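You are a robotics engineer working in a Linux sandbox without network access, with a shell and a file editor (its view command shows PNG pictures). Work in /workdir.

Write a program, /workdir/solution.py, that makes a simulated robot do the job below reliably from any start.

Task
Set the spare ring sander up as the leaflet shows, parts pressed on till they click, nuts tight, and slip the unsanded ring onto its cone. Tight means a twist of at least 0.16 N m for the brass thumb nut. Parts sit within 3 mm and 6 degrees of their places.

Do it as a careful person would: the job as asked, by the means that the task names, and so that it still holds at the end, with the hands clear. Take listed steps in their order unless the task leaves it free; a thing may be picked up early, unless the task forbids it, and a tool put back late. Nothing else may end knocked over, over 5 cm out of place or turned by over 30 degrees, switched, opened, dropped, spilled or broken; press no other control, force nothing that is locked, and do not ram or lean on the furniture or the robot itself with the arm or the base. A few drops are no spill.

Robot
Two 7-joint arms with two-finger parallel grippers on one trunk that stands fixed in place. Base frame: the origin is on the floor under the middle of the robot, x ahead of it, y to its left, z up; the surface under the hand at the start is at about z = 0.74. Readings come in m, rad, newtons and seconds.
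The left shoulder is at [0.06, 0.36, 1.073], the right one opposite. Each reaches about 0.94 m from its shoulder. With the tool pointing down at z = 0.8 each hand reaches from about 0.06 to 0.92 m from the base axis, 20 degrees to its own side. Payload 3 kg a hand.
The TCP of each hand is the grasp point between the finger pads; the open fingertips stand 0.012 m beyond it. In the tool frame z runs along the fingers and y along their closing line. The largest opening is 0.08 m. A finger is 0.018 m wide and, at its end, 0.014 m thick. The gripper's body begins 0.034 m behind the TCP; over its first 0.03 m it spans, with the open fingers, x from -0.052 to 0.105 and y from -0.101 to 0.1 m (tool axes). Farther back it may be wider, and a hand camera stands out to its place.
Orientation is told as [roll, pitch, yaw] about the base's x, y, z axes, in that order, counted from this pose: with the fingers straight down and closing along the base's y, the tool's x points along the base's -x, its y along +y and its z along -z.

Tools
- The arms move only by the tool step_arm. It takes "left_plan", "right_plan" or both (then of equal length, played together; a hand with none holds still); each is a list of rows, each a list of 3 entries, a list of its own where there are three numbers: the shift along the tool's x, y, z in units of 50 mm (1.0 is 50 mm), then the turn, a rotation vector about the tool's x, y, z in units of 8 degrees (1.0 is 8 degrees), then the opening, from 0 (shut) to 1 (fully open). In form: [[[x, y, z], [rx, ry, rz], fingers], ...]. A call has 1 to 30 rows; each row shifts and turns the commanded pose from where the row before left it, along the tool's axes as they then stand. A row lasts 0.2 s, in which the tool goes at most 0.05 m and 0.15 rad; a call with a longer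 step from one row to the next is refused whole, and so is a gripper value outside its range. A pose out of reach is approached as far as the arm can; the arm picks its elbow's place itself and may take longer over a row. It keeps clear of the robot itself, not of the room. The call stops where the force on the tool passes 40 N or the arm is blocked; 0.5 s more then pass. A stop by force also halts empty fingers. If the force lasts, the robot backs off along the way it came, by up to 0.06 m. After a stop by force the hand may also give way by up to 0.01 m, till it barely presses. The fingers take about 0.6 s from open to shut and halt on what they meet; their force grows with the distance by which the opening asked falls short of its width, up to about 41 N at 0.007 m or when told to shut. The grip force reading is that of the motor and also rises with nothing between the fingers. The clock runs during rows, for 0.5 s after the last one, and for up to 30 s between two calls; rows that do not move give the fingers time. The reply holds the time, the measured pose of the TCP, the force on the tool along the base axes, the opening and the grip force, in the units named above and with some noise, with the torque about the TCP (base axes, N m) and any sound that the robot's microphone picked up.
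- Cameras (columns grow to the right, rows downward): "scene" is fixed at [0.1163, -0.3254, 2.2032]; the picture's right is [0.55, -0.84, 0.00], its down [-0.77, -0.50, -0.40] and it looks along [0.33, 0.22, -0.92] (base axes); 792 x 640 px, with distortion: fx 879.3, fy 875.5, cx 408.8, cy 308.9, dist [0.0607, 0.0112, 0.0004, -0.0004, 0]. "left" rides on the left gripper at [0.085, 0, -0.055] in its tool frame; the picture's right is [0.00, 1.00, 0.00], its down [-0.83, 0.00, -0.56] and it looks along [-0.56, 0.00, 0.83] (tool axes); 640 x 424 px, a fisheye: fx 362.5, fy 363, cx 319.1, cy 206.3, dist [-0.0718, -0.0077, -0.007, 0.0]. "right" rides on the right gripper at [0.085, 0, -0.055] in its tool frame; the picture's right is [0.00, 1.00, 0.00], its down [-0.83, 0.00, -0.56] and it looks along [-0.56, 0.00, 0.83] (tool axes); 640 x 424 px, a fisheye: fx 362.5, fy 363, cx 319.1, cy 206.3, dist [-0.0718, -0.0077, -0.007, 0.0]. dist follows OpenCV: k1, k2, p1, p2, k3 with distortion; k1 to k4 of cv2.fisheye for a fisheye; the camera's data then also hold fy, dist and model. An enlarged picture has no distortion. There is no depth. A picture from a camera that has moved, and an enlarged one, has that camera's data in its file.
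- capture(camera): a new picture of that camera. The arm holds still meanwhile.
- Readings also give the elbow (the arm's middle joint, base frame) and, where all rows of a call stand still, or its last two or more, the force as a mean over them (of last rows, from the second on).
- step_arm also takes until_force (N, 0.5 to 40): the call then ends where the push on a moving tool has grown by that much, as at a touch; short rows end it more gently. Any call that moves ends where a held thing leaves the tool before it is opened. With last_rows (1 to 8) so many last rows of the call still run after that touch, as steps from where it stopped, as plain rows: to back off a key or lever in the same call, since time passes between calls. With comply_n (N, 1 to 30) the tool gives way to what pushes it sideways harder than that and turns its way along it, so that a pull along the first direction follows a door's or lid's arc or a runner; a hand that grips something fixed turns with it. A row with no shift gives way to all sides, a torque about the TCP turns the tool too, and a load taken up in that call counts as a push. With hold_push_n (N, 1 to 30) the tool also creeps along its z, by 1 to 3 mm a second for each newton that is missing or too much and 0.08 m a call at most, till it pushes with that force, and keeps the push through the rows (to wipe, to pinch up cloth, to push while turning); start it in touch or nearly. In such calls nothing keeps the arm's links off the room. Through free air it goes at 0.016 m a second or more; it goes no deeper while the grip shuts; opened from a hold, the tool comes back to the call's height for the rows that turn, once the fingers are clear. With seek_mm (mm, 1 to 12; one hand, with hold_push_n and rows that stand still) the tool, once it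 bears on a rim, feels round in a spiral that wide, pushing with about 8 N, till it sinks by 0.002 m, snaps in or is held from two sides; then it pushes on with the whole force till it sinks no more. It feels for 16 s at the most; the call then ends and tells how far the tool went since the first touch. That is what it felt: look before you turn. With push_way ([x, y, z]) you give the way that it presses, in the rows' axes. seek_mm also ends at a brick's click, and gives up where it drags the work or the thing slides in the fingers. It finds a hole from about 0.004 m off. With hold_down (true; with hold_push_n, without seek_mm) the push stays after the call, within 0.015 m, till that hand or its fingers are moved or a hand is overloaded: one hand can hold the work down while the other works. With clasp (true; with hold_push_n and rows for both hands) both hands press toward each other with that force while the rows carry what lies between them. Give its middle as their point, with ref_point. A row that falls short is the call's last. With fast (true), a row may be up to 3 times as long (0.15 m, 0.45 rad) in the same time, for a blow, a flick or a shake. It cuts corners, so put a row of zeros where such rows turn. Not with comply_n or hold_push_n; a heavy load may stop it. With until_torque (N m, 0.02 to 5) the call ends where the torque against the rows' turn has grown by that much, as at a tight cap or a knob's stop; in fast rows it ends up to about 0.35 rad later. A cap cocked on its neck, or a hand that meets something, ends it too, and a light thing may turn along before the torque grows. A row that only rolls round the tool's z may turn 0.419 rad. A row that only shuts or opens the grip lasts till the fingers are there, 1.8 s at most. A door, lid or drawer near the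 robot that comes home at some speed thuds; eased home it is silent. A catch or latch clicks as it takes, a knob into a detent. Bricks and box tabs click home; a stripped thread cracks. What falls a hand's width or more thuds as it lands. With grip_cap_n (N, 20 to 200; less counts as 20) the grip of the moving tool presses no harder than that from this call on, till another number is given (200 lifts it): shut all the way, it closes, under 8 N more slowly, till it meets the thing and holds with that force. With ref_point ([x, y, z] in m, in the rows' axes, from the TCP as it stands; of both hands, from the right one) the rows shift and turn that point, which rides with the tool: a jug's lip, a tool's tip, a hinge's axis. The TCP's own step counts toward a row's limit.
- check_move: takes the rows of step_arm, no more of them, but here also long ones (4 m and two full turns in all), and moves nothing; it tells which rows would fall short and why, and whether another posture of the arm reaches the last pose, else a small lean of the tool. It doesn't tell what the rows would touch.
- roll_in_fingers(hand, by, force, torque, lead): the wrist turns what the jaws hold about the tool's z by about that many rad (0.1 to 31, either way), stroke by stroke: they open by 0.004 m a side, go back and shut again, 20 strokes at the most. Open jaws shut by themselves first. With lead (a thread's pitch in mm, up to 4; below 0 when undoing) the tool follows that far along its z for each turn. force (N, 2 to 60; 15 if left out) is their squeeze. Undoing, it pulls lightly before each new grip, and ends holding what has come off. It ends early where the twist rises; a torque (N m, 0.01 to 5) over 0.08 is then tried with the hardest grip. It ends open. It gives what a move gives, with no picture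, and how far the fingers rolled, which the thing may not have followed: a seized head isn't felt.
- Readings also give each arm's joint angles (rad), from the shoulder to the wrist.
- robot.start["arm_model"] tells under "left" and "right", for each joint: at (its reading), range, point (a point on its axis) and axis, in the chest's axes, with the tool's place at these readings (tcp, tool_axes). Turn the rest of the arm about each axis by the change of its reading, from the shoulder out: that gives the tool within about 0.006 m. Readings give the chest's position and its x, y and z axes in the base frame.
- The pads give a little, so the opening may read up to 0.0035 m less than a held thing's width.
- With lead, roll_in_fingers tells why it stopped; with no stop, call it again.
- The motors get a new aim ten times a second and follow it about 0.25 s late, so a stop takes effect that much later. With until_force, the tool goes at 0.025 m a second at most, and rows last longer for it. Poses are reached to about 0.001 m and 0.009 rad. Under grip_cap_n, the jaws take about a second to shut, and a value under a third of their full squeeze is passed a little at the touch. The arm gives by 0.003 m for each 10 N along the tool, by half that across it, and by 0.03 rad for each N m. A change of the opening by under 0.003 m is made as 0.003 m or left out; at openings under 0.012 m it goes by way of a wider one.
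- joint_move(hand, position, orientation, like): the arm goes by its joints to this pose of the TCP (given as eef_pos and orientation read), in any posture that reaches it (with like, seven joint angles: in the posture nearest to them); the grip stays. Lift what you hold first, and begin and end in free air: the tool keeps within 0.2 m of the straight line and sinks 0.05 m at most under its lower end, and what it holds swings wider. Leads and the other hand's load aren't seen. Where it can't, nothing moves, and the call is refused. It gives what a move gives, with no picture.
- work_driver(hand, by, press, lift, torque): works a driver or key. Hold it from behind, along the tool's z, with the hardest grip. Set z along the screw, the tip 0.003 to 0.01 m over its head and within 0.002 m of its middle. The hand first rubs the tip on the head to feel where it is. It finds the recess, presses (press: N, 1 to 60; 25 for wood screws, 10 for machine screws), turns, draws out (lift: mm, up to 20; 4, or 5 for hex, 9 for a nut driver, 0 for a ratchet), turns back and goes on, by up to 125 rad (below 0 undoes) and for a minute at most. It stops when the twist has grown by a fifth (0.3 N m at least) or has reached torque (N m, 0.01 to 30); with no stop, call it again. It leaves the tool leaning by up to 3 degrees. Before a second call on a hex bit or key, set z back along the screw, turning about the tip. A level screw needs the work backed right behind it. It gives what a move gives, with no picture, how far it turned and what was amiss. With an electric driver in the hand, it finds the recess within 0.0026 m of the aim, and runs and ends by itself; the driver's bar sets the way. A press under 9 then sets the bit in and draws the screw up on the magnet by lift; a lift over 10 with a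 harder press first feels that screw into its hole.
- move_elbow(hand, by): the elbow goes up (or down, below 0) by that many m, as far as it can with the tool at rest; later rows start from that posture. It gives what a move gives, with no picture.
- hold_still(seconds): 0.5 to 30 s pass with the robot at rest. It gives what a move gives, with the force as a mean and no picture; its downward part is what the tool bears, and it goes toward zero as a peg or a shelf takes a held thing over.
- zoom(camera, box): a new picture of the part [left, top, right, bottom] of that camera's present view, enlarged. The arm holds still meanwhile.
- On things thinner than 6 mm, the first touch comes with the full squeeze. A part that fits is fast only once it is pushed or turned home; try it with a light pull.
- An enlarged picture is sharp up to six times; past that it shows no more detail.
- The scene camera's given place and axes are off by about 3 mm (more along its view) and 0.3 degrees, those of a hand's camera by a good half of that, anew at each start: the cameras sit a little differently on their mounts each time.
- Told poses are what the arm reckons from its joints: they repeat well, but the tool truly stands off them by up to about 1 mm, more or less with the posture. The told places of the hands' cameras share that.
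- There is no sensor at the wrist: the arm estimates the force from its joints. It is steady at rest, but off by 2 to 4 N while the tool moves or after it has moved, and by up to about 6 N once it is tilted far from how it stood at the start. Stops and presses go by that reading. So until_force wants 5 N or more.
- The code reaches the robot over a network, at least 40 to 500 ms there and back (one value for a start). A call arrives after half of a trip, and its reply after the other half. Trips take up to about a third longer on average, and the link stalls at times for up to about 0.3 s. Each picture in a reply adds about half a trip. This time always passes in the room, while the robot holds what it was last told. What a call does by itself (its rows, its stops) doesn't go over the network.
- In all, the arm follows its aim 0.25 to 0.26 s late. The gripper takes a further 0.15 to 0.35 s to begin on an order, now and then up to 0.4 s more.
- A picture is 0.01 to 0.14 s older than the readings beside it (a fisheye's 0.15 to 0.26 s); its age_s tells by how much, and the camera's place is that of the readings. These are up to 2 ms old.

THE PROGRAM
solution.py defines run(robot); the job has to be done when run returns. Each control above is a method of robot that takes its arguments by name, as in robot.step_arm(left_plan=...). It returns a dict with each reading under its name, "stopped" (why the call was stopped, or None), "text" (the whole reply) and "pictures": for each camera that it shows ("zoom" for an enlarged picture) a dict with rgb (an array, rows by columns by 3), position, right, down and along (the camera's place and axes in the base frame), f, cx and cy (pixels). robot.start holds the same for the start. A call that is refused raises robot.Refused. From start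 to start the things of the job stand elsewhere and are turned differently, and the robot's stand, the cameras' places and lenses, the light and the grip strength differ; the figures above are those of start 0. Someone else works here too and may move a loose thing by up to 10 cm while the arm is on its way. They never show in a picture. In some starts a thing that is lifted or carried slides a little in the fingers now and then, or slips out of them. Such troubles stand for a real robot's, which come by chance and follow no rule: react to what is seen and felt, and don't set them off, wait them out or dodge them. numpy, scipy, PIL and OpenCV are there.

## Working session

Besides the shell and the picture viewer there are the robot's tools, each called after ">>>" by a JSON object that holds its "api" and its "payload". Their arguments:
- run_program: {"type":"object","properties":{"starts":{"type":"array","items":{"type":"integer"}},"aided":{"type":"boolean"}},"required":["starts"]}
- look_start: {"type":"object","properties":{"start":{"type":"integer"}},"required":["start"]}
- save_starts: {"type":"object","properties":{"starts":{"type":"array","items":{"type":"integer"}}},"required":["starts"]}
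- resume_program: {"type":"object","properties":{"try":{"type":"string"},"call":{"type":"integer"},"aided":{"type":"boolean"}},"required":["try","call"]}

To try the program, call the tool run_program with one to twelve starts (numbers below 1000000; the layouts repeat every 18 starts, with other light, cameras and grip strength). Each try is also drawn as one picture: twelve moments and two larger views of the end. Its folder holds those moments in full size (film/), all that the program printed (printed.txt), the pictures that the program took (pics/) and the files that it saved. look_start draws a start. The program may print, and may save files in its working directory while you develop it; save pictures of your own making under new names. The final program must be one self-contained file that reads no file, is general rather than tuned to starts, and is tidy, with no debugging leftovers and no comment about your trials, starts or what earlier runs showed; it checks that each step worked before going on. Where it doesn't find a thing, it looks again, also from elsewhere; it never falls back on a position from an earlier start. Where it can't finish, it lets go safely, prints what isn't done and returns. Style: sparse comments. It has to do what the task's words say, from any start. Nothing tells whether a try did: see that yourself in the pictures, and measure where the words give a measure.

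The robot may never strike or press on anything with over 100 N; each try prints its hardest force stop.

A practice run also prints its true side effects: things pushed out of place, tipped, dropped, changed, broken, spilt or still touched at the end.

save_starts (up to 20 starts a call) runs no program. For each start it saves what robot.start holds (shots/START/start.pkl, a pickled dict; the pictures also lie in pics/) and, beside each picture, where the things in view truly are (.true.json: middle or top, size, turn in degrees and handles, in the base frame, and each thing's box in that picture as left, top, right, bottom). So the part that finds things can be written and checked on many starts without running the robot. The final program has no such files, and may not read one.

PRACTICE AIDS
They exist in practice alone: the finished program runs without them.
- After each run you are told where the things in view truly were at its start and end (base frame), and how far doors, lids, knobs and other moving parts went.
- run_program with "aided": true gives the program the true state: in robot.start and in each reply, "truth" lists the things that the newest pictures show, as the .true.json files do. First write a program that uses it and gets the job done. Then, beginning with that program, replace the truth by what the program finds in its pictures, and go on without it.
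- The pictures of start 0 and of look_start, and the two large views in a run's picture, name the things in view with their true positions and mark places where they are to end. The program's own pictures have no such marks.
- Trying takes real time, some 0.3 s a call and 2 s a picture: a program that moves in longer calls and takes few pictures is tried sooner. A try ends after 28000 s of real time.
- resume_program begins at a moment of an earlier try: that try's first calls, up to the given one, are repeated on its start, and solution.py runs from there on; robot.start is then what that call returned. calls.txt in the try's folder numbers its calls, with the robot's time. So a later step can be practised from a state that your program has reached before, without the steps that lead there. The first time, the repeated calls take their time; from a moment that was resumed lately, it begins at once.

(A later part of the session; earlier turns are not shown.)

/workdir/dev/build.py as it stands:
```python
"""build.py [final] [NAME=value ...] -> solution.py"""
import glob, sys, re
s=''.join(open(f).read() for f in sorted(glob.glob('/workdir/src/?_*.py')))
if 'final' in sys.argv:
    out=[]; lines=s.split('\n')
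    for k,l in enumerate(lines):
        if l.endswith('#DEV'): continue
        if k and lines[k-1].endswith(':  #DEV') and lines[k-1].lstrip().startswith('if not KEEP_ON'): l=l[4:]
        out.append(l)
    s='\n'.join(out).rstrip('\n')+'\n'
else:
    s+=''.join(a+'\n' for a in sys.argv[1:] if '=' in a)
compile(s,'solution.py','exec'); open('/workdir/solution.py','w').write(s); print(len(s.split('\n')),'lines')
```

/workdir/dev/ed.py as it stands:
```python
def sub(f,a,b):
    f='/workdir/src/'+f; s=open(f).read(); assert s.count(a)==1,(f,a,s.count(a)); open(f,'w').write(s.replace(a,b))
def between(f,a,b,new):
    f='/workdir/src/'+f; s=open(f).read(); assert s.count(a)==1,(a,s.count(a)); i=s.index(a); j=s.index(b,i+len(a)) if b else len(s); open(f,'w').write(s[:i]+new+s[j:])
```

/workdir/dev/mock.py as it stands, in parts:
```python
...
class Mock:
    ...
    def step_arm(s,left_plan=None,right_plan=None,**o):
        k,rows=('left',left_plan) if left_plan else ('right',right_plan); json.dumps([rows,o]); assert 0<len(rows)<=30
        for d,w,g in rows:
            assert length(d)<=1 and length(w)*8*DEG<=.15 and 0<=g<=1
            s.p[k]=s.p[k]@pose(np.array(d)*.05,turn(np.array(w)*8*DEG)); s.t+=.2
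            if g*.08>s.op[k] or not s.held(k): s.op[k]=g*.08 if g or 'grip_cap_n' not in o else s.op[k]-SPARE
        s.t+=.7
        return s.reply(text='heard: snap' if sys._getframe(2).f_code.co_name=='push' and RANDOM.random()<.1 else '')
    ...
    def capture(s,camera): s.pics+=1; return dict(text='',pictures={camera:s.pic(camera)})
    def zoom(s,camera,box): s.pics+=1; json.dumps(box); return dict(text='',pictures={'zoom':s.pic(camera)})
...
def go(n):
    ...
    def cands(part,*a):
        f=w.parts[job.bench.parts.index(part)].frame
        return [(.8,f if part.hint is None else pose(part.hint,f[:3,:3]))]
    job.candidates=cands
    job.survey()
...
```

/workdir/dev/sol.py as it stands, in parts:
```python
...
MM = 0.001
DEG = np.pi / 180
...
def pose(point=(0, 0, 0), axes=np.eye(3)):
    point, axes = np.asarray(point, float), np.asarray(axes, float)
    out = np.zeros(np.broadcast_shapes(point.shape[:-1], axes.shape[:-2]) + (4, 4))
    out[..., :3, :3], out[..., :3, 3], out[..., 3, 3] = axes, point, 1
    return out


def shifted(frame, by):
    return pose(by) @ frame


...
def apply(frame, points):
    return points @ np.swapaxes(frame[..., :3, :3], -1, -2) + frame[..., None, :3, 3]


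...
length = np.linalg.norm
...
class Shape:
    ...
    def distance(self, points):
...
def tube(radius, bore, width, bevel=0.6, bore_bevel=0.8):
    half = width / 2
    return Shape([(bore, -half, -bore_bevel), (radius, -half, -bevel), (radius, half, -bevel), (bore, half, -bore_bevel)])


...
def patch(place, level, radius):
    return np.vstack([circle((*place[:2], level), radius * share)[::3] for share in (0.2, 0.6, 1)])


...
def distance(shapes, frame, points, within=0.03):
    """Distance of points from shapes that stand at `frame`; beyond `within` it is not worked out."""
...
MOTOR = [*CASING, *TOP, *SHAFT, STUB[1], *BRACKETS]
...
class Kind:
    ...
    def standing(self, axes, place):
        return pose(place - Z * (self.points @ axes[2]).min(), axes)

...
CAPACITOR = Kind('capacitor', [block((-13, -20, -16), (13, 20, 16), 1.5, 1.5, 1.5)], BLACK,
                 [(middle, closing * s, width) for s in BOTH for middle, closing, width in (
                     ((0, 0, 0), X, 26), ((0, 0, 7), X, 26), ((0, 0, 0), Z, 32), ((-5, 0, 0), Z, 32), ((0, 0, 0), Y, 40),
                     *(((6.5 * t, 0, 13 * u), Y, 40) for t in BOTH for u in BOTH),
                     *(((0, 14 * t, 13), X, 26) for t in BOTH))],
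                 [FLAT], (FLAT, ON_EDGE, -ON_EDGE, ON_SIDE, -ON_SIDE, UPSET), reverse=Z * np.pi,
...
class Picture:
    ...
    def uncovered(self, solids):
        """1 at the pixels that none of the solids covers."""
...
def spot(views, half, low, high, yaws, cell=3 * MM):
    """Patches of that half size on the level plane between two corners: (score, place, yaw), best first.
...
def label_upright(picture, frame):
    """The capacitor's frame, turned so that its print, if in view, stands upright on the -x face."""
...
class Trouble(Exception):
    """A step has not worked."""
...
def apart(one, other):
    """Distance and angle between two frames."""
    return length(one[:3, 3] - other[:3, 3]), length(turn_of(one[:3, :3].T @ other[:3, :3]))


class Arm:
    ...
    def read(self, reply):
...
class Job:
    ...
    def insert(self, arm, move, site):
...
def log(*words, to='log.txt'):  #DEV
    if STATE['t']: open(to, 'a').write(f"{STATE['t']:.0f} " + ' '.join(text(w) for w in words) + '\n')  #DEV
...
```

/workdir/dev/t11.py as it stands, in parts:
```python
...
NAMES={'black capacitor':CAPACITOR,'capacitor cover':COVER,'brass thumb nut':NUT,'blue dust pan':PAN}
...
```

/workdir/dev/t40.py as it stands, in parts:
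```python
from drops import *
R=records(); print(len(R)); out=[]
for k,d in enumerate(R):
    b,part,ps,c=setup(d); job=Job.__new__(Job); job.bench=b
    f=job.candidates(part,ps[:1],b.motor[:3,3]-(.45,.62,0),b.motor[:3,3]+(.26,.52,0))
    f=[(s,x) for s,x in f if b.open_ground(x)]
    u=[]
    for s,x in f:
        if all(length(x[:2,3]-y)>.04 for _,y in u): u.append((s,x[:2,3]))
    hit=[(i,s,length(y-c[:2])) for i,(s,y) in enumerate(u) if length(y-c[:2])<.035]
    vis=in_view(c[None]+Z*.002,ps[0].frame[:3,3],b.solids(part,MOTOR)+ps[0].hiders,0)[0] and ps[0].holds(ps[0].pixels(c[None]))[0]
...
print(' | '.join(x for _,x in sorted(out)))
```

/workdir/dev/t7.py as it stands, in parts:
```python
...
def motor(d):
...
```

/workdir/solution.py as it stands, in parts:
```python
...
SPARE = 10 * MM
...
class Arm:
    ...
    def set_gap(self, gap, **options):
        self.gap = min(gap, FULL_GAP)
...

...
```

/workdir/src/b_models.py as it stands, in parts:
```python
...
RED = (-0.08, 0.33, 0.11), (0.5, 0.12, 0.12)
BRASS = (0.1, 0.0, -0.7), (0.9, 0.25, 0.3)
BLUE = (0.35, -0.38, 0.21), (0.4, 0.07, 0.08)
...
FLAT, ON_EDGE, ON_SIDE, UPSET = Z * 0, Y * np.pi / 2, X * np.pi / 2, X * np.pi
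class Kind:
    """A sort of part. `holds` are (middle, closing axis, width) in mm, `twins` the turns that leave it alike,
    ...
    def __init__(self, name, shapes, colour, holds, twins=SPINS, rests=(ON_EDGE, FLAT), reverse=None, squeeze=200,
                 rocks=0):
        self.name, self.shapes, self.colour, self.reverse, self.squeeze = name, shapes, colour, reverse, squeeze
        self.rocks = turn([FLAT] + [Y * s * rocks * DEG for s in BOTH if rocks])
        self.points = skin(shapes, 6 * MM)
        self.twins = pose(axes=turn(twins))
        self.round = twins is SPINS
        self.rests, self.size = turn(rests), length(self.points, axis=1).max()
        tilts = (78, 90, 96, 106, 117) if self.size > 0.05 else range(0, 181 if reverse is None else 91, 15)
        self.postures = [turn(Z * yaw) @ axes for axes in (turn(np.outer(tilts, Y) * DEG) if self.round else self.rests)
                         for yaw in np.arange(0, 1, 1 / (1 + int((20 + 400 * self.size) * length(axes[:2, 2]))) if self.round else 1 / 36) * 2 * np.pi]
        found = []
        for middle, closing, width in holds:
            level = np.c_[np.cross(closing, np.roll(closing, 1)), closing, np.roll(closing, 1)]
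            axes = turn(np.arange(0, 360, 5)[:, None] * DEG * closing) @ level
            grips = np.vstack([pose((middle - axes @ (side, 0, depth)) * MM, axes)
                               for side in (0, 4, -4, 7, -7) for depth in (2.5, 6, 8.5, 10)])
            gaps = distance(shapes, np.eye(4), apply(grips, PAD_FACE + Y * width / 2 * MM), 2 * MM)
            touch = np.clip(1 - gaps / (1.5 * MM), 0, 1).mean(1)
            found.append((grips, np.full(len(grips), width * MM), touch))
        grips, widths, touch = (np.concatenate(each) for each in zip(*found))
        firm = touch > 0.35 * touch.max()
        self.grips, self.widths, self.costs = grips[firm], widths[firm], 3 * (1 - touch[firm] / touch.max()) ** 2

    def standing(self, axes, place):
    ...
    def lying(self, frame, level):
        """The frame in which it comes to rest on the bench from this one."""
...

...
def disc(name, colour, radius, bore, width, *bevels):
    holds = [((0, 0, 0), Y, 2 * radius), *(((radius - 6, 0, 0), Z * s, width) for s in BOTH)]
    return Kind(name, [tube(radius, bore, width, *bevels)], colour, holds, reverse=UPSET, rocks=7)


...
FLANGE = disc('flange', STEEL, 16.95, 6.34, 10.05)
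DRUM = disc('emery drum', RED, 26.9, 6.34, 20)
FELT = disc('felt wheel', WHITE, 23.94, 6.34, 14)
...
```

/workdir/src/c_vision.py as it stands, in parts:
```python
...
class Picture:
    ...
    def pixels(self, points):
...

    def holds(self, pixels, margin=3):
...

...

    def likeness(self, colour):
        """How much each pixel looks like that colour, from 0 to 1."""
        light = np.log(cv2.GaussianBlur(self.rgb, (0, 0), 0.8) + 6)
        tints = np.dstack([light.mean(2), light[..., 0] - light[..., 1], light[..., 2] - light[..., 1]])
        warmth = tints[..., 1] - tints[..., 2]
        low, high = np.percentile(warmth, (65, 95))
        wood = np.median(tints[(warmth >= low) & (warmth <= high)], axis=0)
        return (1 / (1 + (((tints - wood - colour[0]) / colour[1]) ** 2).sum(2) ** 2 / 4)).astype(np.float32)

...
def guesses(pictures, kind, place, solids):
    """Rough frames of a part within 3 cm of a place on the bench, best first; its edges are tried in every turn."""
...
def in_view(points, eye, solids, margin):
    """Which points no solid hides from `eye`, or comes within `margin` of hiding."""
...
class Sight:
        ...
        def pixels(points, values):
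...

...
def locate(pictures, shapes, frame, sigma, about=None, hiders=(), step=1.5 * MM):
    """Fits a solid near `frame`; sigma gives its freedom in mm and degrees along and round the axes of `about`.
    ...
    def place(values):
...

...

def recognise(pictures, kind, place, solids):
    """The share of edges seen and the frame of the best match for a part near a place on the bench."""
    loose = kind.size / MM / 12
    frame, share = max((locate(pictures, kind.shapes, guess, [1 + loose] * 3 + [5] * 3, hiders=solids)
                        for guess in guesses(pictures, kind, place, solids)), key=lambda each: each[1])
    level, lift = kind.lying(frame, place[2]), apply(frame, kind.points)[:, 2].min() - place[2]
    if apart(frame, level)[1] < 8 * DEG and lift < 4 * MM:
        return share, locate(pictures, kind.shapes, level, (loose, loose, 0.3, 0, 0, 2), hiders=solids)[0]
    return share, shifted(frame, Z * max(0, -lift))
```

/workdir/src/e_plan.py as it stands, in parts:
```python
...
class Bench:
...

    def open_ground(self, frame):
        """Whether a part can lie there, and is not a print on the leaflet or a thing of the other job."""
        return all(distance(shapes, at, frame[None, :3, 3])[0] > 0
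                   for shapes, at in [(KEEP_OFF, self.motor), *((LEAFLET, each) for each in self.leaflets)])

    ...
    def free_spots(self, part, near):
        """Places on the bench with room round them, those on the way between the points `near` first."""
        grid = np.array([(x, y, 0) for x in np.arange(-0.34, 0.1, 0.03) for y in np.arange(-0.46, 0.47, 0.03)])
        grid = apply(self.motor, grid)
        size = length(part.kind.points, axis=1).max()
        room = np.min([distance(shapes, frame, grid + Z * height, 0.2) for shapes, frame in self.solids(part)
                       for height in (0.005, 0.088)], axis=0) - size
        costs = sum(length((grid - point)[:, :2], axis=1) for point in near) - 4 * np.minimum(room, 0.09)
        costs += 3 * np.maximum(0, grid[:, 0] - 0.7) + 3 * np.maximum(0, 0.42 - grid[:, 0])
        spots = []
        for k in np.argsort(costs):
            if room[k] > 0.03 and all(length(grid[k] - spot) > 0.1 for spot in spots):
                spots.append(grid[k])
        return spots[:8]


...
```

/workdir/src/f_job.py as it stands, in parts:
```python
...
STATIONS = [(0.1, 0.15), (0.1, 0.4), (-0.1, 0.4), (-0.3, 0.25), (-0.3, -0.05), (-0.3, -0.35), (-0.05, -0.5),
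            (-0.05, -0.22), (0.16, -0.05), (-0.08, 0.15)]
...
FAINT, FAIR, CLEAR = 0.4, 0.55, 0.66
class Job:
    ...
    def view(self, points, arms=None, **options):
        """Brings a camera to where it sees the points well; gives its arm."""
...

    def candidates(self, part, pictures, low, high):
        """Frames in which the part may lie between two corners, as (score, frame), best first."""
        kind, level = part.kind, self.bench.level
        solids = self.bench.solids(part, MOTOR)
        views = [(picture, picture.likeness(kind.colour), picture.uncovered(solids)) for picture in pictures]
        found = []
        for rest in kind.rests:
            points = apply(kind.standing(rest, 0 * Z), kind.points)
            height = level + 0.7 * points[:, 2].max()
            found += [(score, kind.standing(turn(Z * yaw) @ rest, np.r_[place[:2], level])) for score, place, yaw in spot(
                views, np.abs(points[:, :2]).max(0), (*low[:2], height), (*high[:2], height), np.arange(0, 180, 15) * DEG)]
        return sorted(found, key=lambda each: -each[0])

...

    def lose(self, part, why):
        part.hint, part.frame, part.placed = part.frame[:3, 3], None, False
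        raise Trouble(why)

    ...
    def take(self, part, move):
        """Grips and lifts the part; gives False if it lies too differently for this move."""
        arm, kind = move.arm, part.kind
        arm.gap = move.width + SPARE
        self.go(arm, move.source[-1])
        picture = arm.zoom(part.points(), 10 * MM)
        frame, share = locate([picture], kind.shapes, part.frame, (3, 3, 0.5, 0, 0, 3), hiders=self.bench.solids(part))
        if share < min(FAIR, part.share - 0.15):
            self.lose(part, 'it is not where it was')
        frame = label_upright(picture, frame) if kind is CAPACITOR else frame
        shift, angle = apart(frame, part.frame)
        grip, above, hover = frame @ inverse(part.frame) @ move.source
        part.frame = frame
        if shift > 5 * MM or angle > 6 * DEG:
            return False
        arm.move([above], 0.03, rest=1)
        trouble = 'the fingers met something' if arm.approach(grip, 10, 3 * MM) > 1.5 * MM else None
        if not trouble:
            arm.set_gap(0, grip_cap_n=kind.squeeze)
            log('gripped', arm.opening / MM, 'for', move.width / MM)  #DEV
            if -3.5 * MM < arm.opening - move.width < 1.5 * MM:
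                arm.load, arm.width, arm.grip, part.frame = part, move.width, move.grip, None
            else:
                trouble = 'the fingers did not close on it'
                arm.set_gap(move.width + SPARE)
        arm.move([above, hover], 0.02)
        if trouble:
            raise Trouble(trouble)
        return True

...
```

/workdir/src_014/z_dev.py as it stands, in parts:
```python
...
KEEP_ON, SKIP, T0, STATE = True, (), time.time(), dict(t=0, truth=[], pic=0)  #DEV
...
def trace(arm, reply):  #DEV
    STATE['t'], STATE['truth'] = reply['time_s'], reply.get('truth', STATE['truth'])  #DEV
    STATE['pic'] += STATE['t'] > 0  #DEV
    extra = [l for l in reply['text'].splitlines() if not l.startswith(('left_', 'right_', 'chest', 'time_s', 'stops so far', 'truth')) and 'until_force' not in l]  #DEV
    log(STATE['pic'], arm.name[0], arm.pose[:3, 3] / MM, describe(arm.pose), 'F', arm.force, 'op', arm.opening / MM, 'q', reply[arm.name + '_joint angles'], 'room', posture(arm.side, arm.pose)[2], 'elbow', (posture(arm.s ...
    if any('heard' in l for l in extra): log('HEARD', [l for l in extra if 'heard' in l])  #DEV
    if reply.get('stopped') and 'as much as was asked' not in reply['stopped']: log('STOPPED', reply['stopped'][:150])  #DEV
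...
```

View /tmp/m.png

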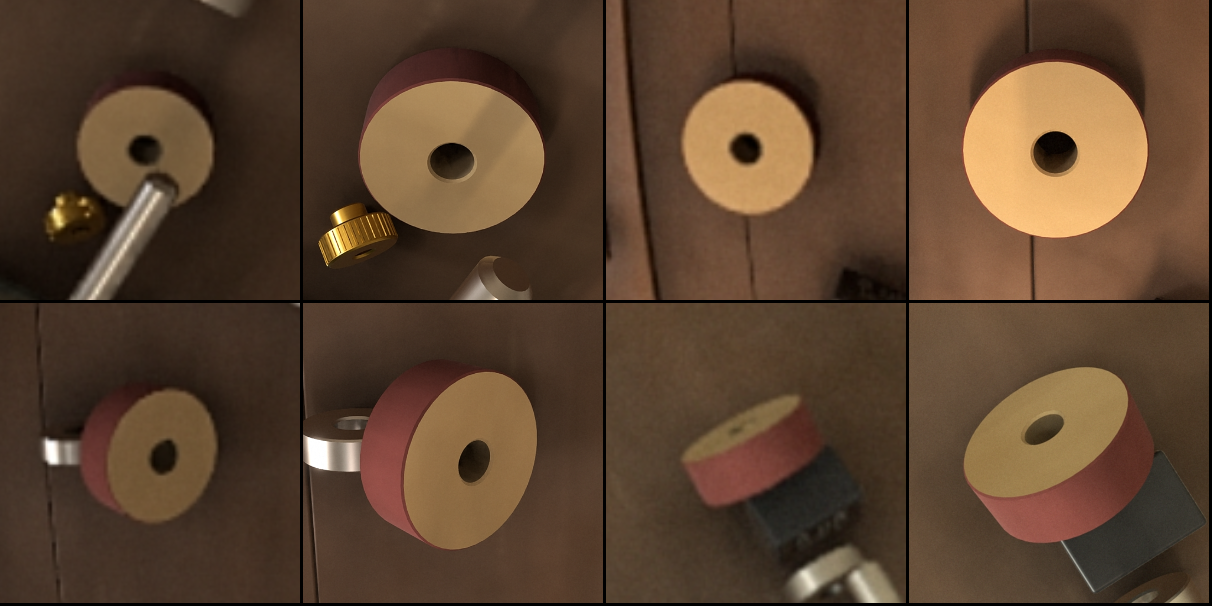

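```bash
cd /workdir/dev; export OMP_NUM_THREADS=1 OPENBLAS_NUM_THREADS=1; python - <<'E'
from ed import *
sub('b_models.py',"BRASS = (0.1","TAN = (0.7, -0.1, -0.07), (0.3, 0.06, 0.08)\nBRASS = (0.1")
sub('b_models.py',"disc('emery drum', RED,","disc('emery drum', (RED, TAN),")
between('c_vision.py',"    def likeness(self, colour):","        light = np.log",'''    def likeness(self, colours):
        """How much each pixel looks like a colour, or like one of several, from 0 to 1."""
''')
sub('c_vision.py',"        return (1 / (1 + (((tints - wood - colour[0]) / colour[1]) ** 2).sum(2) ** 2 / 4)).astype(np.float32)",
"""        misses = [(((tints - wood - tint) / spread) ** 2).sum(2) for tint, spread in np.reshape(colours, (-1, 2, 3))]
        return (1 / (1 + np.min(misses, 0) ** 2 / 4)).astype(np.float32)""")
sub('b_models.py',"""        firm = touch > 0.35 * touch.max()
        self.grips, self.widths, self.costs = grips[firm], widths[firm], 3 * (1 - touch[firm] / touch.max()) ** 2
""","""        for width in set(widths):
            touch[widths == width] /= touch[widths == width].max()
        firm = touch > 0.35
        self.grips, self.widths, self.costs = grips[firm], widths[firm], 3 * (1 - touch[firm]) ** 2
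""")
sub('b_models.py',"""    return Kind(name, [tube(radius, bore, width, *bevels)], colour, holds, reverse=UPSET, rocks=7)
""","""    kind = Kind(name, [tube(radius, bore, width, *bevels)], colour, holds, reverse=UPSET, rocks=7)
    kind.costs += 2 * (kind.widths < kind.widths.max())
    return kind
""")
between('c_vision.py',"def recognise(",None,'''def recognise(pictures, kind, place, solids):
    """The share of edges seen and the frame of the best match for a part near a place on the bench."""
    loose = kind.size / MM / 12

    def tried(guess):
        frame, share = locate(pictures, kind.shapes, guess, [1 + loose] * 3 + [5] * 3, hiders=solids)
        points = apply(frame, kind.points[::len(kind.points) // 40 + 1])
        shown = np.mean([each.holds(each.pixels(points)) & in_view(points, each.frame[:3, 3], solids + each.hiders, 0)
                         for each in pictures])
        return share * min(1, shown / 0.6), frame

    share, frame = max(map(tried, guesses(pictures, kind, place, solids)), key=lambda each: each[0])
    level, lift = kind.lying(frame, place[2]), apply(frame, kind.points)[:, 2].min() - place[2]
    if apart(frame, level)[1] < 8 * DEG and lift < 4 * MM:
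        return share, locate(pictures, kind.shapes, level, (loose, loose, 0.3, 0, 0, 2), hiders=solids)[0]
    return share, shifted(frame, Z * max(0, -lift))
''')
E
python - <<'E'
import sys; sys.path.insert(0,'/workdir/dev')
from tool import *
for k in NAMES: print(k.name,len(k.grips),{round(w*1000,1):(int((k.widths==w).sum()),round(k.costs[k.widths==w].min(),2),round(np.median(k.costs[k.widths==w]),2)) for w in set(k.widths)})
E
(time python t40.py) 2>&1 | tail -8 & (time python t11.py 0 2 9 14) 2>&1 | tail -12; wait
```

```text
capacitor 26396 {np.float64(26.0): (9708, np.float64(0.0), np.float64(0.01)), np.float64(40.0): (10928, np.float64(0.0), np.float64(0.14)), np.float64(32.0): (5760, np.float64(0.0), np.float64(0.0))}
capacitor cover 7420 {np.float64(46.8): (5760, np.float64(0.0), np.float64(0.0)), np.float64(42.0): (1660, np.float64(0.0), np.float64(0.0))}
thumb nut 1440 {np.float64(24.0): (1440, np.float64(0.0), np.float64(0.23))}
flange 4248 {np.float64(33.9): (1440, np.float64(0.0), np.float64(0.28)), np.float64(10.1): (2808, np.float64(2.0), np.float64(2.11))}
emery drum 4168 {np.float64(53.8): (1416, np.float64(0.0), np.float64(0.4)), np.float64(20.0): (2752, np.float64(2.0), np.float64(2.07))}
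felt wheel 4184 {np.float64(47.9): (1440, np.float64(0.0), np.float64(0.46)), np.float64(14.0): (2744, np.float64(2.0), np.float64(2.09))}
locking collar 4260 {np.float64(25.9): (1412, np.float64(0.0), np.float64(0.38)), np.float64(14.0): (2848, np.float64(2.0), np.float64(2.11))}
dust pan 11520 {np.float64(2.8): (11520, np.float64(0.0), np.float64(0.0))}
steel taper 2770 {np.float64(23.0): (2770, np.float64(0.0), np.float64(0.15))}
sandpaper cone 1416 {np.float64(27.0): (1416, np.float64(0.0), np.float64(0.33))}
clamp ring 4068 {np.float64(28.6): (1440, np.float64(0.0), np.float64(0.25)), np.float64(9.0): (2628, np.float64(2.0), np.float64(2.19))}
unsanded ring 4320 {np.float64(22.3): (1440, np.float64(0.0), np.float64(0.35)), np.float64(12.1): (2880, np.float64(2.0), np.float64(2.18))}
94
0:capac #0 0.79 2 | 10:capac #0 0.78 1 | 21:capac #0 0.84 3 | 29:capac #0 0.73 3 | 34:capac #0 0.79 0 | 45:capac #0 0.82 4 | 57:capac #0 0.84 3 | 68:capac #0 0.74 1 | 82:capac #0 0.86 2 | 83:capac #0 0.74 2 | 11:cover NONE (0.24) | 1:cover #0 0.54 3 | 35:cover #0 0.47 2 | 12:nut NONE hid | 22:nut #0 0.47 3 | 2:nut #0 0.80 2 | 30:nut #0 0.57 5 | 46:nut #0 0.70 8 | 58:nut #0 0.78 5 | 71:nut #0 0.79 2 | 84:nut #0 0.78 3 | 36:nut #0 0.68 2 | 47:nut #0 0.63 9 | 72:nut NONE (0.12) | 85:nut #0 0.51 2 | 13:flang #0 0.69 2 | 23:flang #2 0.52 2 (0.73) | 31:flang #0 0.63 26 | 37:flang #2 0.44 4 (0.78) | 3:flang #6 0.28 16 (0.70) | 48:flang #3 0.46 5 (0.68) | 59:flang #0 0.61 5 | 69:flang #2 0.38 4 (0.47) | 73:flang #2 0.45 8 (0.60) | 86:flang #4 0.37 13 (0.53) | 14:drum #0 0.57 6 | 24:drum #0 0.76 3 | 32:drum #0 0.77 6 | 38:drum #0 0.47 3 | 49:drum #0 0.64 21 | 4:drum #0 0.79 7 | 60:drum #0 0.64 1 | 70:drum #0 0.66 2 | 74:drum NONE | 87:drum #0 0.54 13 | 15:wheel #0 0.86 4 | 25:wheel #0 0.67 3 |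 33:wheel #0 0.72 5 | 39:wheel #0 0.63 7 | 50:wheel #0 0.74 2 | 5:wheel #0 0.79 4 | 61:wheel #0 0.76 3 | 75:wheel #0 0.45 4 | 88:wheel #0 0.79 7 | 16:flang #0 0.54 3 | 26:flang #4 0.49 3 (0.80) | 40:flang #2 0.45 6 (0.76) | 51:flang #2 0.55 3 (0.69) | 62:flang #1 0.50 18 (0.81) | 6:flang #7 0.38 14 (0.63) | 76:flang #2 0.55 5 (0.71) | 89:flang #0 0.63 2 | 17:colla #0 0.57 8 | 27:colla #0 0.59 2 | 41:colla #0 0.62 5 | 52:colla #0 0.57 1 | 63:colla NONE (0.45) | 77:colla #1 0.56 3 (0.58) | 90:colla #0 0.39 15 | 18:taper #0 0.46 18 | 28:taper #0 0.50 4 | 53:taper #1 0.53 6 (0.59) | 64:taper #0 0.43 4 | 78:taper NONE hid (0.15) | 19:cone #0 0.50 4 | 42:cone #0 0.50 3 | 54:cone #0 0.43 13 | 65:cone #0 0.50 0 | 79:cone #0 0.45 5 | 7:cone #0 0.43 15 | 91:cone #0 0.48 2 | 43:ring NONE | 55:ring #0 0.60 4 | 66:ring #0 0.80 3 | 80:ring NONE hid | 8:ring #0 0.29 11 | 92:ring #0 0.49 9 | 20:ring #1 0.55 34 (0.64) | 44:ring #4 0.17 1 (0.27) | 56:ring #0 0.79 2 | 67:ring #0 0.68 2 | 81:ring #7 0.21 11 hid (0.56) | 93:ring #0 0.54 2 | 9:ring NONE hid (0.23)

real	0m45.055s
user	0m43.738s
sys	0m0.989s
0 45s capacitor: L-112/45>-60/-35@[-4.26.](2.1) L-150/-20>-90/-20(0.8) [6s] | cover: L-119/-5>-90/-5(0.1) | nut: L56/-0>0/-0(0.0) | nut: L-61/15>-150/15(0.2) | flange: L-89/-10/15>-90/-10(0.9) [4s] | drum: L-90/-15>-90/-15(0.2) | wheel: L-90/10>-90/10(0.5) [5s] | flange: L-90/0>-90/0(1.0) [5s] | collar: L-90/0>-90/0(0.4) | pan: R-9/-0>90/-0(0.5) | taper: R90/-10>90/-10(0.9) [5s] | cone: R90/5>90/5(0.5) | ring: R90/10>90/10(0.8) [6s] | ring: R90/10>90/10(1.9) [6s]
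2 61s capacitor: RAKE L90/35 -31/-48/22s19c2@[ 78. 127.]v1.5 -53/-41/8s15c6@[ 84. 206.]v1.2 L-5/-5>-30/-5@[-7.20.](0.1) L60/45>-90/-35@[-7.20.](2.1) L180/-0>-90/-0(0.8) [22s] | cover: L-107/-20>-90/-20(0.4) | nut: RAKE L90/35 -115/-37/-15s22c0@[-80. 161.]v1.0 L-42/-0>0/-0(0.0) [7s] | nut: L91/-0>0/-0(0.0) | flange: L-90/-10>-90/-10(0.7) | drum: L-90/-10>-90/-10(0.1) | wheel: L-90/0>-90/0(0.4) [5s] | flange: L-90/-5>-90/-5(0.7) | collar: L-90/0>-90/0(0.4) | pan: R77/-0>90/-0(0.5) | taper: R90/-10>90/-10(0.9) [5s] | cone: R90/0>90/0(0.5) | ring: R90/0>90/0(0.7) [5s] | ring: R90/0>90/0(1.3) [5s]
9 50s capacitor: L-72/-20>-60/60@[-10.44.](4.3) L30/-0>-90/-0(0.0) | cover: L-71/-0>-90/-0(0.0) | nut: L-18/15>-150/15(0.2) | nut: RAKE L90/35 -26/-28/15s30c4@[ 93. 157.]v1.3 L-158/-0>0/-0(0.0) [16s] | flange: L-89/-10/15>-90/-10(0.9) | drum: L-90/-15>-90/-15(0.2) | wheel: L-90/10>-90/10(0.5) [5s] | flange: L-90/0>-90/0(1.0) [4s] | collar: L-90/0>-90/0(0.4) | pan: R15/-0>90/-0(0.5) | taper: R90/-10>90/-10(0.9) [5s] | cone: R90/5>90/5(0.5) | ring: R90/10>90/10(0.8) [5s] | ring: R90/10>90/10(1.9) [6s]
14 52s capacitor: L-118/-0>-150/-0@[-4.29.](0.0) L-60/-30>90/50@[-4.29.](1.9) L180/5>-90/5(0.1) [4s] | cover: RAKE L90/35 -57/-53/-9s8c16@[ 88. 144.]v1.2 -61/-37/-4s19c7@[  8. 140.]v1.4 58/-6/9s49c11@[-72. 135.]v1.0 -151/-23/-12s34c6@[-76. 215.]v1.0 L-72/-0>-90/-0(0.0) [12s] | nut: L-173/-0>0/-0(0.0) | nut: L-49/15>-150/15(0.2) | flange: L-89/-10/15>-90/-10(0.9) [5s] | drum: L-90/-15>-90/-15(0.2) | wheel: L-90/5>-90/5(0.4) [4s] | flange: L-90/0>-90/0(0.8) | collar: L-90/0>-90/0(0.4) | pan: R65/-0>90/-0(0.5) | taper: R90/-5>90/-5(1.0) [5s] | cone: R90/5>90/5(0.5) | ring: R90/10>90/10(0.9) [6s] | ring: R90/15>90/15(2.0) [7s]

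real	3m29.793s
user	3m26.757s
sys	0m1.609s
```

```bash
cd /workdir/dev; export OMP_NUM_THREADS=1 OPENBLAS_NUM_THREADS=1; python - <<'E'
from ed import *
between('f_job.py',"    def candidates(","    def lose(",'''    def candidates(self, part):
        """Places where the overview shows the part's colour, as (score, place), those near its last place first."""
        kind, bench = part.kind, self.bench
        solids, middle = bench.solids(part, MOTOR), bench.motor[:3, 3]
        views = [(picture, picture.likeness(kind.colour), picture.uncovered(solids)) for picture in self.overview]
        found = [] if part.hint is None else [(0.26, part.hint)]
        for rest in kind.rests:
            points = apply(kind.standing(rest, 0 * Z), kind.points)
            height = 0.7 * points[:, 2].max()
            found += [each[:2] for each in spot(views, np.abs(points[:, :2]).max(0), middle + (-0.45, -0.62, height),
                                                middle + (0.26, 0.52, height), np.arange(0, 180, 15) * DEG)]
        return sorted(found, key=lambda each: (part.hint is not None and 2 * min(0.2, length((each[1] - part.hint)[:2]))) - each[0])

    def identify(self, part, place, arms=None):
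        """Looks closely for the part round a place, from two sides; gives the share of its edges seen and its frame."""
        kind, bench = part.kind, self.bench
        around = patch(place, bench.level + 0.015, max(kind.size, 0.02))
        pictures, eye = [], None
        for _ in range(2):
            arms = [self.view(around, arms, but=part, span=max(0.2, 0.08 + kind.size), unlike=eye)]
            pictures.append(arms[0].zoom(around, 22 * MM))
            eye = pictures[-1].frame[:3, 3]
        share, frame = recognise(pictures, kind, np.r_[place[:2], bench.level], bench.solids(part, MOTOR))
        for picture in pictures if kind is CAPACITOR else ():
            frame = label_upright(picture, frame)
        log('identify', place / MM, 'share', share, frame[:3, 3] / MM, 'up', frame[2, :3])  #DEV
        return share * bench.open_ground(frame[:3, 3]), frame

    def sightings(self, part, arms):
        """Looks round the bench, from the part's last place outward; yields (share, frame) for each likely spot."""
        bench, tried = self.bench, []
        stations = [bench.motor @ (*station, 0, 1) for station in STATIONS]
        if part.hint is not None:
            stations = [part.hint, *sorted(stations, key=lambda each: length(each[:2] - part.hint[:2]))]
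        looks = [(None, 0.25)] * bool(self.overview) + [(station, 0.25) for station in stations] + [(None, 0)] * 3
        for station, least in looks:
            if station is not None:
                points = patch(station, bench.level + 0.01, 0.06)
                with suppress(NoWay):
                    self.overview.append(self.view(points, arms, but=part, span=0.3).capture())
            fresh = (place for score, place in self.candidates(part) if score > least and bench.open_ground(place)
                     and all(length((place - each)[:2]) > 0.025 for each in tried))
            for place in itertools.islice(fresh, 2):
                tried.append(place)
                with suppress(NoWay):
                    yield self.identify(part, place, arms)

    def find(self, part, arms=None):
        log('== find', part.kind.name)  #DEV
        best = FAINT + 0.08, None
        if part.hint is not None:
            self.overview = []
        for count, sighting in enumerate(self.sightings(part, arms)):
            best = max(best, sighting, key=lambda each: each[0])
            if best[0] > max(FAIR, CLEAR - 0.025 * count):
                break
        part.share, part.frame = best
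        if part.frame is None:
            self.overview = []
            raise Trouble(f'the {part.kind.name} was not found')

''')
sub('e_plan.py','''    def open_ground(self, frame):
        """Whether a part can lie there, and is not a print on the leaflet or a thing of the other job."""
        return all(distance(shapes, at, frame[None, :3, 3])[0] > 0
''','''    def open_ground(self, place):
        """Whether a thing at that place is neither a print on the leaflet nor a thing of the other job."""
        return all(distance(shapes, at, place[None])[0] > 0
''')
sub('f_job.py','''        if trouble:
            raise Trouble(trouble)
        return True''','''        if trouble:
            self.lose(part, trouble)
        return True''')
sub('e_plan.py',"        size = length(part.kind.points, axis=1).max()\n        room = np.min([distance(shapes, frame, grid + Z * height, 0.2) for shapes, frame in self.solids(part)\n                       for height in (0.005, 0.088)], axis=0) - size","        room = np.min([distance(shapes, frame, grid + Z * height, 0.2) for shapes, frame in self.solids(part)\n                       for height in (0.005, 0.088)], axis=0) - part.kind.size")
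s=open('mock.py').read()
s=s.replace("""        return [(.8,f if part.hint is None else pose(part.hint,f[:3,:3]))]
    job.candidates=cands""","""        f=f if part.hint is None else pose(part.hint,f[:3,:3]); sol.recognise=lambda *a:(.8,f)
        return [(.8,f[:3,3])]
    job.candidates=cands""")
open('mock.py','w').write(s)
E
(time python mock.py 0) 2>&1 | tail -8 & (time python mock.py 2) 2>&1 | tail -12; wait
```

```text
locking collar: the hand cannot get at it
clamp ring: the hand cannot get at it
clamp ring: the hand cannot get at it
0 done [1, 1, 1, 1, 1, 1, 1, 1, 0, 1, 1, 1, 0, 1] sim 855 calls 251 pics 93 cpu 59

real	1m1.218s
user	0m59.732s
sys	0m0.731s
2 done [1, 1, 1, 1, 1, 1, 1, 1, 1, 1, 1, 1, 1, 1] sim 1092 calls 339 pics 111 cpu 73

real	1m14.764s
user	1m13.820s
sys	0m0.496s
```

```bash
cd /workdir/runs; ls | tail -30; grep -n -B12 -A3 "STOPPED" 015_start0/log.txt | cut -c1-220 | tail -30;  grep -n -B8 -A3 "STOPPED" 015_start11/log.txt | cut -c1-220 | tail -30
```

```text
013_start2
013_start3
013_start4
013_start5
013_start6
013_start7
014_start0
014_start1
014_start10
014_start11
014_start13
014_start14
014_start15
014_start2
014_start3
014_start5
014_start8
014_start9
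015_start0
015_start10
015_start11
015_start13
015_start14
015_start15
015_start2
015_start20
015_start28
015_start4
015_start8
015_start9
129-398 approach left -0.54 side [-0.18 -0.14 -0.00] of 10 F [-1.40 0.80 1.40] False
130-399 gripped 26.2 for 27.0
131-404 HEARD [heard: thud]
132-409 DROP sandpaper cone pace 0.02 6 22 from [-140.2 -244.4 121.5] to None
133-409 == carry clamp ring right 90/10 > 90/10 True 0.31
134-413 fit clamp ring [199] share 0.88 moved [-2.14 0.89 0.27] [0.00 0.00 -0.15 0.01 0.01 -0.00] at [561.7 -275.6 761.9] 0.08
135-417 approach left 0.42 side [0.46 -0.21 -0.01] of 10 F [-2.40 1.60 0.40] False
136-418 gripped 27.5 for 28.6
137-427 DROP clamp ring pace 0.02 4 14 from [-87.5 -293.6 85.1] to None
138-427 == carry unsanded ring right 90/10 > 90/10 True 1.27
139-432 fit unsanded ring [210] share 0.89 moved [-2.33 0.82 0.06] [0.00 0.00 -0.10 0.00 0.00 -0.00] at [561.8 -330.7 758.7] 0.12
140-436 approach left -0.36 side [0.71 -0.30 0.01] of 10 F [-1.00 3.30 1.20] False
141:437 STOPPED stopped in row 1 (right hand): the force on the tool passed its limit at 40 N (the readings are from after the stop); the commanded pose is now the me
142-437 gripped 21.6 for 22.3
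143-446 DROP unsanded ring pace 0.02 4 16 from [-102.3 -331.7 82.9] to None
138-493 == carry sandpaper cone right 90/0 > 90/0 True 0.26
139-495 fit sandpaper cone [229] share 0.76 moved [-0.29 1.23 -0.09] [0.00 0.00 -0.20 -0.00 -0.00 -0.00] true-est [0.44 0.71 -0.64]
140-499 approach left -0.14 side [0.14 -0.29 -0.00] of 10 F [-0.30 1.20 1.10] False
141-500 gripped 26.0 for 27.0
142-512 DROP sandpaper cone pace 0.05 1 9 from [-105.0 -258.4 83.6] to [-99.6 -261.3 8.27]
143-516 == carry clamp ring right 90/0 > 90/0 True 0.18
144-521 fit clamp ring [243] share 0.90 moved [-0.11 0.56 0.03] [0.00 0.00 -0.12 0.00 0.00 -0.00] true-est [0.14 1.38 -0.76]
145-524 approach left 0.06 side [0.64 -0.42 -0.02] of 10 F [-0.90 1.10 -0.20] False
146:525 STOPPED stopped in row 1 (right hand): the force on the tool passed its limit at 40 N (the readings are from after the stop); the commanded pose is now the me
147-525 gripped 27.2 for 28.6
148:526 STOPPED stopped in row 2 (right hand): the held thing left the tool; the commanded pose is now the measured one
149-526 TROUBLE clamp ring it slipped out of the fingers
150-526 == carry unsanded ring right 90/0 > 90/0 True 0.56
151-528 fit unsanded ring [249] share 0.90 moved [-0.18 0.99 -0.04] [0.00 0.00 -0.16 -0.00 -0.00 -0.00] true-est [0.15 0.95 -0.69]
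```

```bash
cd /workdir/runs; grep -B3 -A3 "^437 " 015_start0/calls.log | cut -c1-420; echo; grep -B3 -A2 "^525 " 015_start11/calls.log | cut -c1-420; grep -c "passed its limit" 01[34]_*/log.txt | grep -v ":0"; grep -n "^52[0-9]\|^43[0-9]" 015_start11/calls.txt | head -12 | cut -c1-200; cat /tmp/log.txt | grep -n -B6 TROUBLE | head -5
```

```text
434 211 r [561.3 -332.9 779.3] 90/10 F [0.20 2.50 -0.40] op 31.9 q [0.38 0.47 -0.28 2.35 -0.14 0.36 -1.32] room 0.58 elbow [4.91 -45.5 2.10] W 1319 [right joints allow a turn about the tool's z of: [4.189, -2.967]]
434 off [-0.53 -0.03 0.02] 0.18
436 212 r [562.5 -333.2 768.9] 90/10 F [-1.00 3.30 1.20] op 31.9 q [0.37 0.50 -0.27 2.34 -0.14 0.34 -1.32] room 0.53 elbow [5.70 -48.0 2.71] W 1323 [right joints allow a turn about the tool's z of: [4.189, -2.967]]
437 213 r [562.5 -333.2 768.9] 90/10 F [-1.00 2.70 0.20] op 21.6 q [0.37 0.50 -0.27 2.34 -0.14 0.34 -1.32] room 0.54 elbow [5.52 -48.2 1.69] W 1326 [right joints allow a turn about the tool's z of: [4.189, -2.967] stopped in row 1 (right hand): the force on the tool passed its limit at 40 N (the readings are from after the stop); the commanded pose is now the measured one]
438 214 r [561.0 -333.1 830.0] 90/10 F [0.40 2.50 0.80] op 21.3 q [0.39 0.33 -0.30 2.38 -0.18 0.47 -1.31] room 0.82 elbow [3.27 -31.6 1.66] W 1331 [right joints allow a turn about the tool's z of: [4.189, -2.618]]
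438 off [-0.78 -0.21 0.73] 0.19
441 215 r [679.3 -255.5 834.5] 90/10 F [-2.40 3.40 -1.00] op 34.3 q [0.39 0.59 -0.20 1.88 -0.09 0.72 -1.28] room 1.41 elbow [6.83 -29.4 1.82] W 1339 [right joints allow a turn about the tool's z of: [4.014, -2.793]]

522 244 r [612.2 -227.4 781.1] 90/0 F [-0.60 1.40 0.30] op 40.0 q [0.39 0.56 -0.14 2.13 0.17 0.46 -1.45] room 0.71 elbow [5.94 -24.6 0.99] W 1703 [right joints allow a turn about the tool's z of: [4.014, -2.967]]
522 off [0.30 -0.98 -0.18] 0.15
524 245 r [612.5 -226.8 771.3] 90/-0 F [-0.90 1.10 -0.20] op 40.0 q [0.41 0.59 -0.16 2.12 0.20 0.45 -1.47] room 0.66 elbow [7.12 -29.1 1.34] W 1707 [right joints allow a turn about the tool's z of: [4.014, -2.967]]
525 246 r [612.5 -226.8 771.3] 90/0 F [1.00 2.30 0.10] op 27.2 q [0.41 0.59 -0.16 2.12 0.20 0.45 -1.47] room 0.67 elbow [7.19 -29.1 1.26] W 1711 [right joints allow a turn about the tool's z of: [4.014, -2.967] stopped in row 1 (right hand): the force on the tool passed its limit at 40 N (the readings are from after the stop); the commanded pose is now the measured one]
526 247 r [612.2 -226.6 797.1] 90/0 F [0.40 4.00 -1.30] op 0.00 q [0.42 0.53 -0.17 2.14 0.18 0.49 -1.46] room 0.77 elbow [6.34 -27.4 1.02] W 1714 [right joints allow a turn about the tool's z of: [4.014, -2.967] stopped in row 2 (right hand): the held thing left the tool; the commanded pose is now the measured one]
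528 248 r [611.7 -282.0 829.6] 90/0 F [-0.30 1.40 -0.60] op 32.0 q [0.35 0.43 -0.20 2.19 0.16 0.53 -1.54] room 0.89 elbow [4.06 -26.4 1.37] W 1719 [right joints allow a turn about the tool's z of: [4.189, -2.967]]
013_start2/log.txt:1
154-665 in -1.53 clicks 0
155-667 push 7 F [0.00 0.00 0.00] went [-0.30 -3.20 0.10] aim [-0.00 0.00 -0.00]
156-669 push 11 F [0.00 0.00 0.00] went [-0.60 -8.20 0.20] aim [-0.00 0.00 -0.00]
157-673 proud -9.72 fast False
158-312 approach left 0.01 side [0.04 0.06 0.00] of 6 F [0.00 0.00 0.00] False
```

```bash
cd /workdir/runs; grep -l "rolled" */log.txt */printed.txt 2>/dev/null | head -20; grep -h -A1 -B1 "rolled" 013_*/log.txt | cut -c1-330 | head -30; grep -h "slipped" 01[345]_*/log.txt /dev/null -c | tr '\n' ' '; grep -l slipped 01[345]_*/log.txt
```

```text
013_start0/log.txt
013_start12/log.txt
013_start13/log.txt
013_start16/log.txt
013_start2/log.txt
013_start3/log.txt
013_start4/log.txt
013_start5/log.txt
013_start6/log.txt
013_start7/log.txt
006_start0/printed.txt
007_start15/printed.txt
008_start11/printed.txt
009_start11/printed.txt
291 approach left -0.19 side [0.26 -0.16 -0.00] of 8 F [0.80 0.10 0.90] False
355 rolled None [-0.45 0.64 -2.30]
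358 approach left -0.04 side [-0.05 -0.15 -0.03] of 8 F [0.80 -0.90 -0.20] False
421 rolled None [-0.45 1.04 -3.40]
424 approach left -0.58 side [-0.42 0.01 0.06] of 8 F [1.00 0.90 -1.20] False
493 rolled None [-0.65 0.74 1.90]
497 approach left -0.61 side [-0.43 -0.25 -0.05] of 8 F [0.50 -0.80 1.90] False
569 STOPPED the twist at the wrist rose to the torque asked for
569 rolled the twist at the wrist rose to the torque asked for [-0.75 -0.26 1.30]
571 fit thumb nut [139] share 0.96 moved [-0.43 -0.07 -3.04] [0.39 -0.13 0.00] true-est [-0.76 0.47 1.05]
--
610 approach left 0.01 side [0.14 0.28 -0.00] of 8 F [0.40 1.20 0.60] False
674 rolled None [-0.66 -0.02 -3.20]
676 approach left -0.01 side [-0.46 0.58 0.09] of 8 F [1.80 -1.20 0.30] False
694 STOPPED the twist at the wrist rose to the torque asked for
694 rolled the twist at the wrist rose to the torque asked for [-0.66 0.48 -0.40]
696 fit thumb nut [163] share 0.95 moved [0.06 -0.29 -0.77] [0.14 0.30 0.00] true-est [-0.45 0.46 0.77]
--
441 approach left 0.03 side [-0.02 -0.18 -0.00] of 8 F [-0.40 -0.50 1.30] False
504 rolled None [-1.42 0.32 -1.27]
507 approach left 0.33 side [-0.18 -0.64 0.04] of 8 F [-0.50 -0.80 0.60] False
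570 rolled None [-0.42 -0.48 -1.47]
573 approach left -0.63 side [-0.09 -0.07 0.05] of 8 F [-0.40 -0.60 -0.20] False
638 rolled None [-1.52 0.22 1.33]
644 approach left 0.07 side [-0.17 -0.49 -0.12] of 8 F [-0.40 -0.50 -0.10] False
689 STOPPED the twist at the wrist rose to the torque asked for
689 rolled the twist at the wrist rose to the torque asked for [-0.82 0.42 1.13]
691 fit thumb nut [234] share 0.96 moved [0.62 -0.21 -1.33] [0.25 -0.34 0.00] true-est [-0.78 0.04 -0.04]
--
740 approach left -0.37 side [-0.28 -0.20 -0.00] of 8 F [-1.10 -0.60 1.70] False
0 0 0 0 2 0 0 1 0 0 0 1 0 0 0 0 0 2 0 0 0 0 0 0 0 0 1 0 0 0 0 0 0 0 0 0 0 013_start16/log.txt
013_start3/log.txt
013_start7/log.txt
014_start14/log.txt
015_start11/log.txt
```

```bash
cd /workdir/dev; export OMP_NUM_THREADS=1 OPENBLAS_NUM_THREADS=1; python - <<'E'
from ed import *
sub('f_job.py',"            arm.set_gap(0, grip_cap_n=kind.squeeze)\n","            for cap in (20, kind.squeeze):\n                arm.set_gap(0, grip_cap_n=cap)\n")
sub('z_dev.py',"    STATE['pic'] += STATE['t'] > 0  #DEV\n","    STATE['pic'] += STATE['t'] > 0  #DEV\n    if time.time() - T0 > 11000: raise SystemExit('dev time limit')  #DEV\n")
s=open('mock.py').read()
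s=s.replace("s.op[k]=g*.08 if g or 'grip_cap_n' not in o else s.op[k]-SPARE","s.op[k]=g*.08 if g or 'grip_cap_n' not in o else s.op[k]-SPARE")
open('mock.py','w').write(s)
E
python mock.py 5 2>&1 | tail -3; python build.py "KEEP_ON=False"; tail -3 ../solution.py | cut -c1-200; cp -r ../src ../src_016
```

```text
unsanded ring: the fingers did not close on it
unsanded ring: the fingers did not close on it
5 done [0, 0, 0, 0, 0, 0, 0, 0, 0, 0, 0, 0, 0, 0] sim 771 calls 451 pics 190 cpu 110
1749 lines
    pickle.dump(dict(motor=b.motor, leaflets=b.leaflets, frames=[p.frame for p in b.parts], goal=STATE.get('goal'), arms=[dict(name=a.name, side=a.side, aim=a.aim, pose=a.pose, gap=a.gap, opening=a.op
def hand_solids(hand, gap): return [(HAND[1:2], hand), *((FINGER, hand @ frame) for frame in finger_frames(gap))]  #DEV
KEEP_ON=False
```

```bash
cd /workdir/dev; export OMP_NUM_THREADS=1 OPENBLAS_NUM_THREADS=1; python - <<'E'
s=open('mock.py').read()
s=s.replace("s.op[k]=g*.08 if g or 'grip_cap_n' not in o else s.op[k]-SPARE","s.op[k]=g*.08 if g or 'grip_cap_n' not in o else s.op[k]-SPARE/2")
open('mock.py','w').write(s)
E
python mock.py 5 2>&1 | tail -3 & python mock.py 14 2>&1 | tail -3; wait; python build.py "KEEP_ON=False"
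```

```text
clamp ring: the hand cannot get at it
clamp ring: the hand cannot get at it
5 done [1, 1, 1, 1, 1, 1, 1, 1, 0, 1, 1, 1, 0, 1] sim 902 calls 278 pics 93 cpu 52
clamp ring: the hand cannot get at it
clamp ring: the hand cannot get at it
14 done [1, 1, 1, 1, 1, 1, 1, 1, 0, 1, 1, 1, 0, 1] sim 1023 calls 313 pics 113 cpu 64
1749 lines
```

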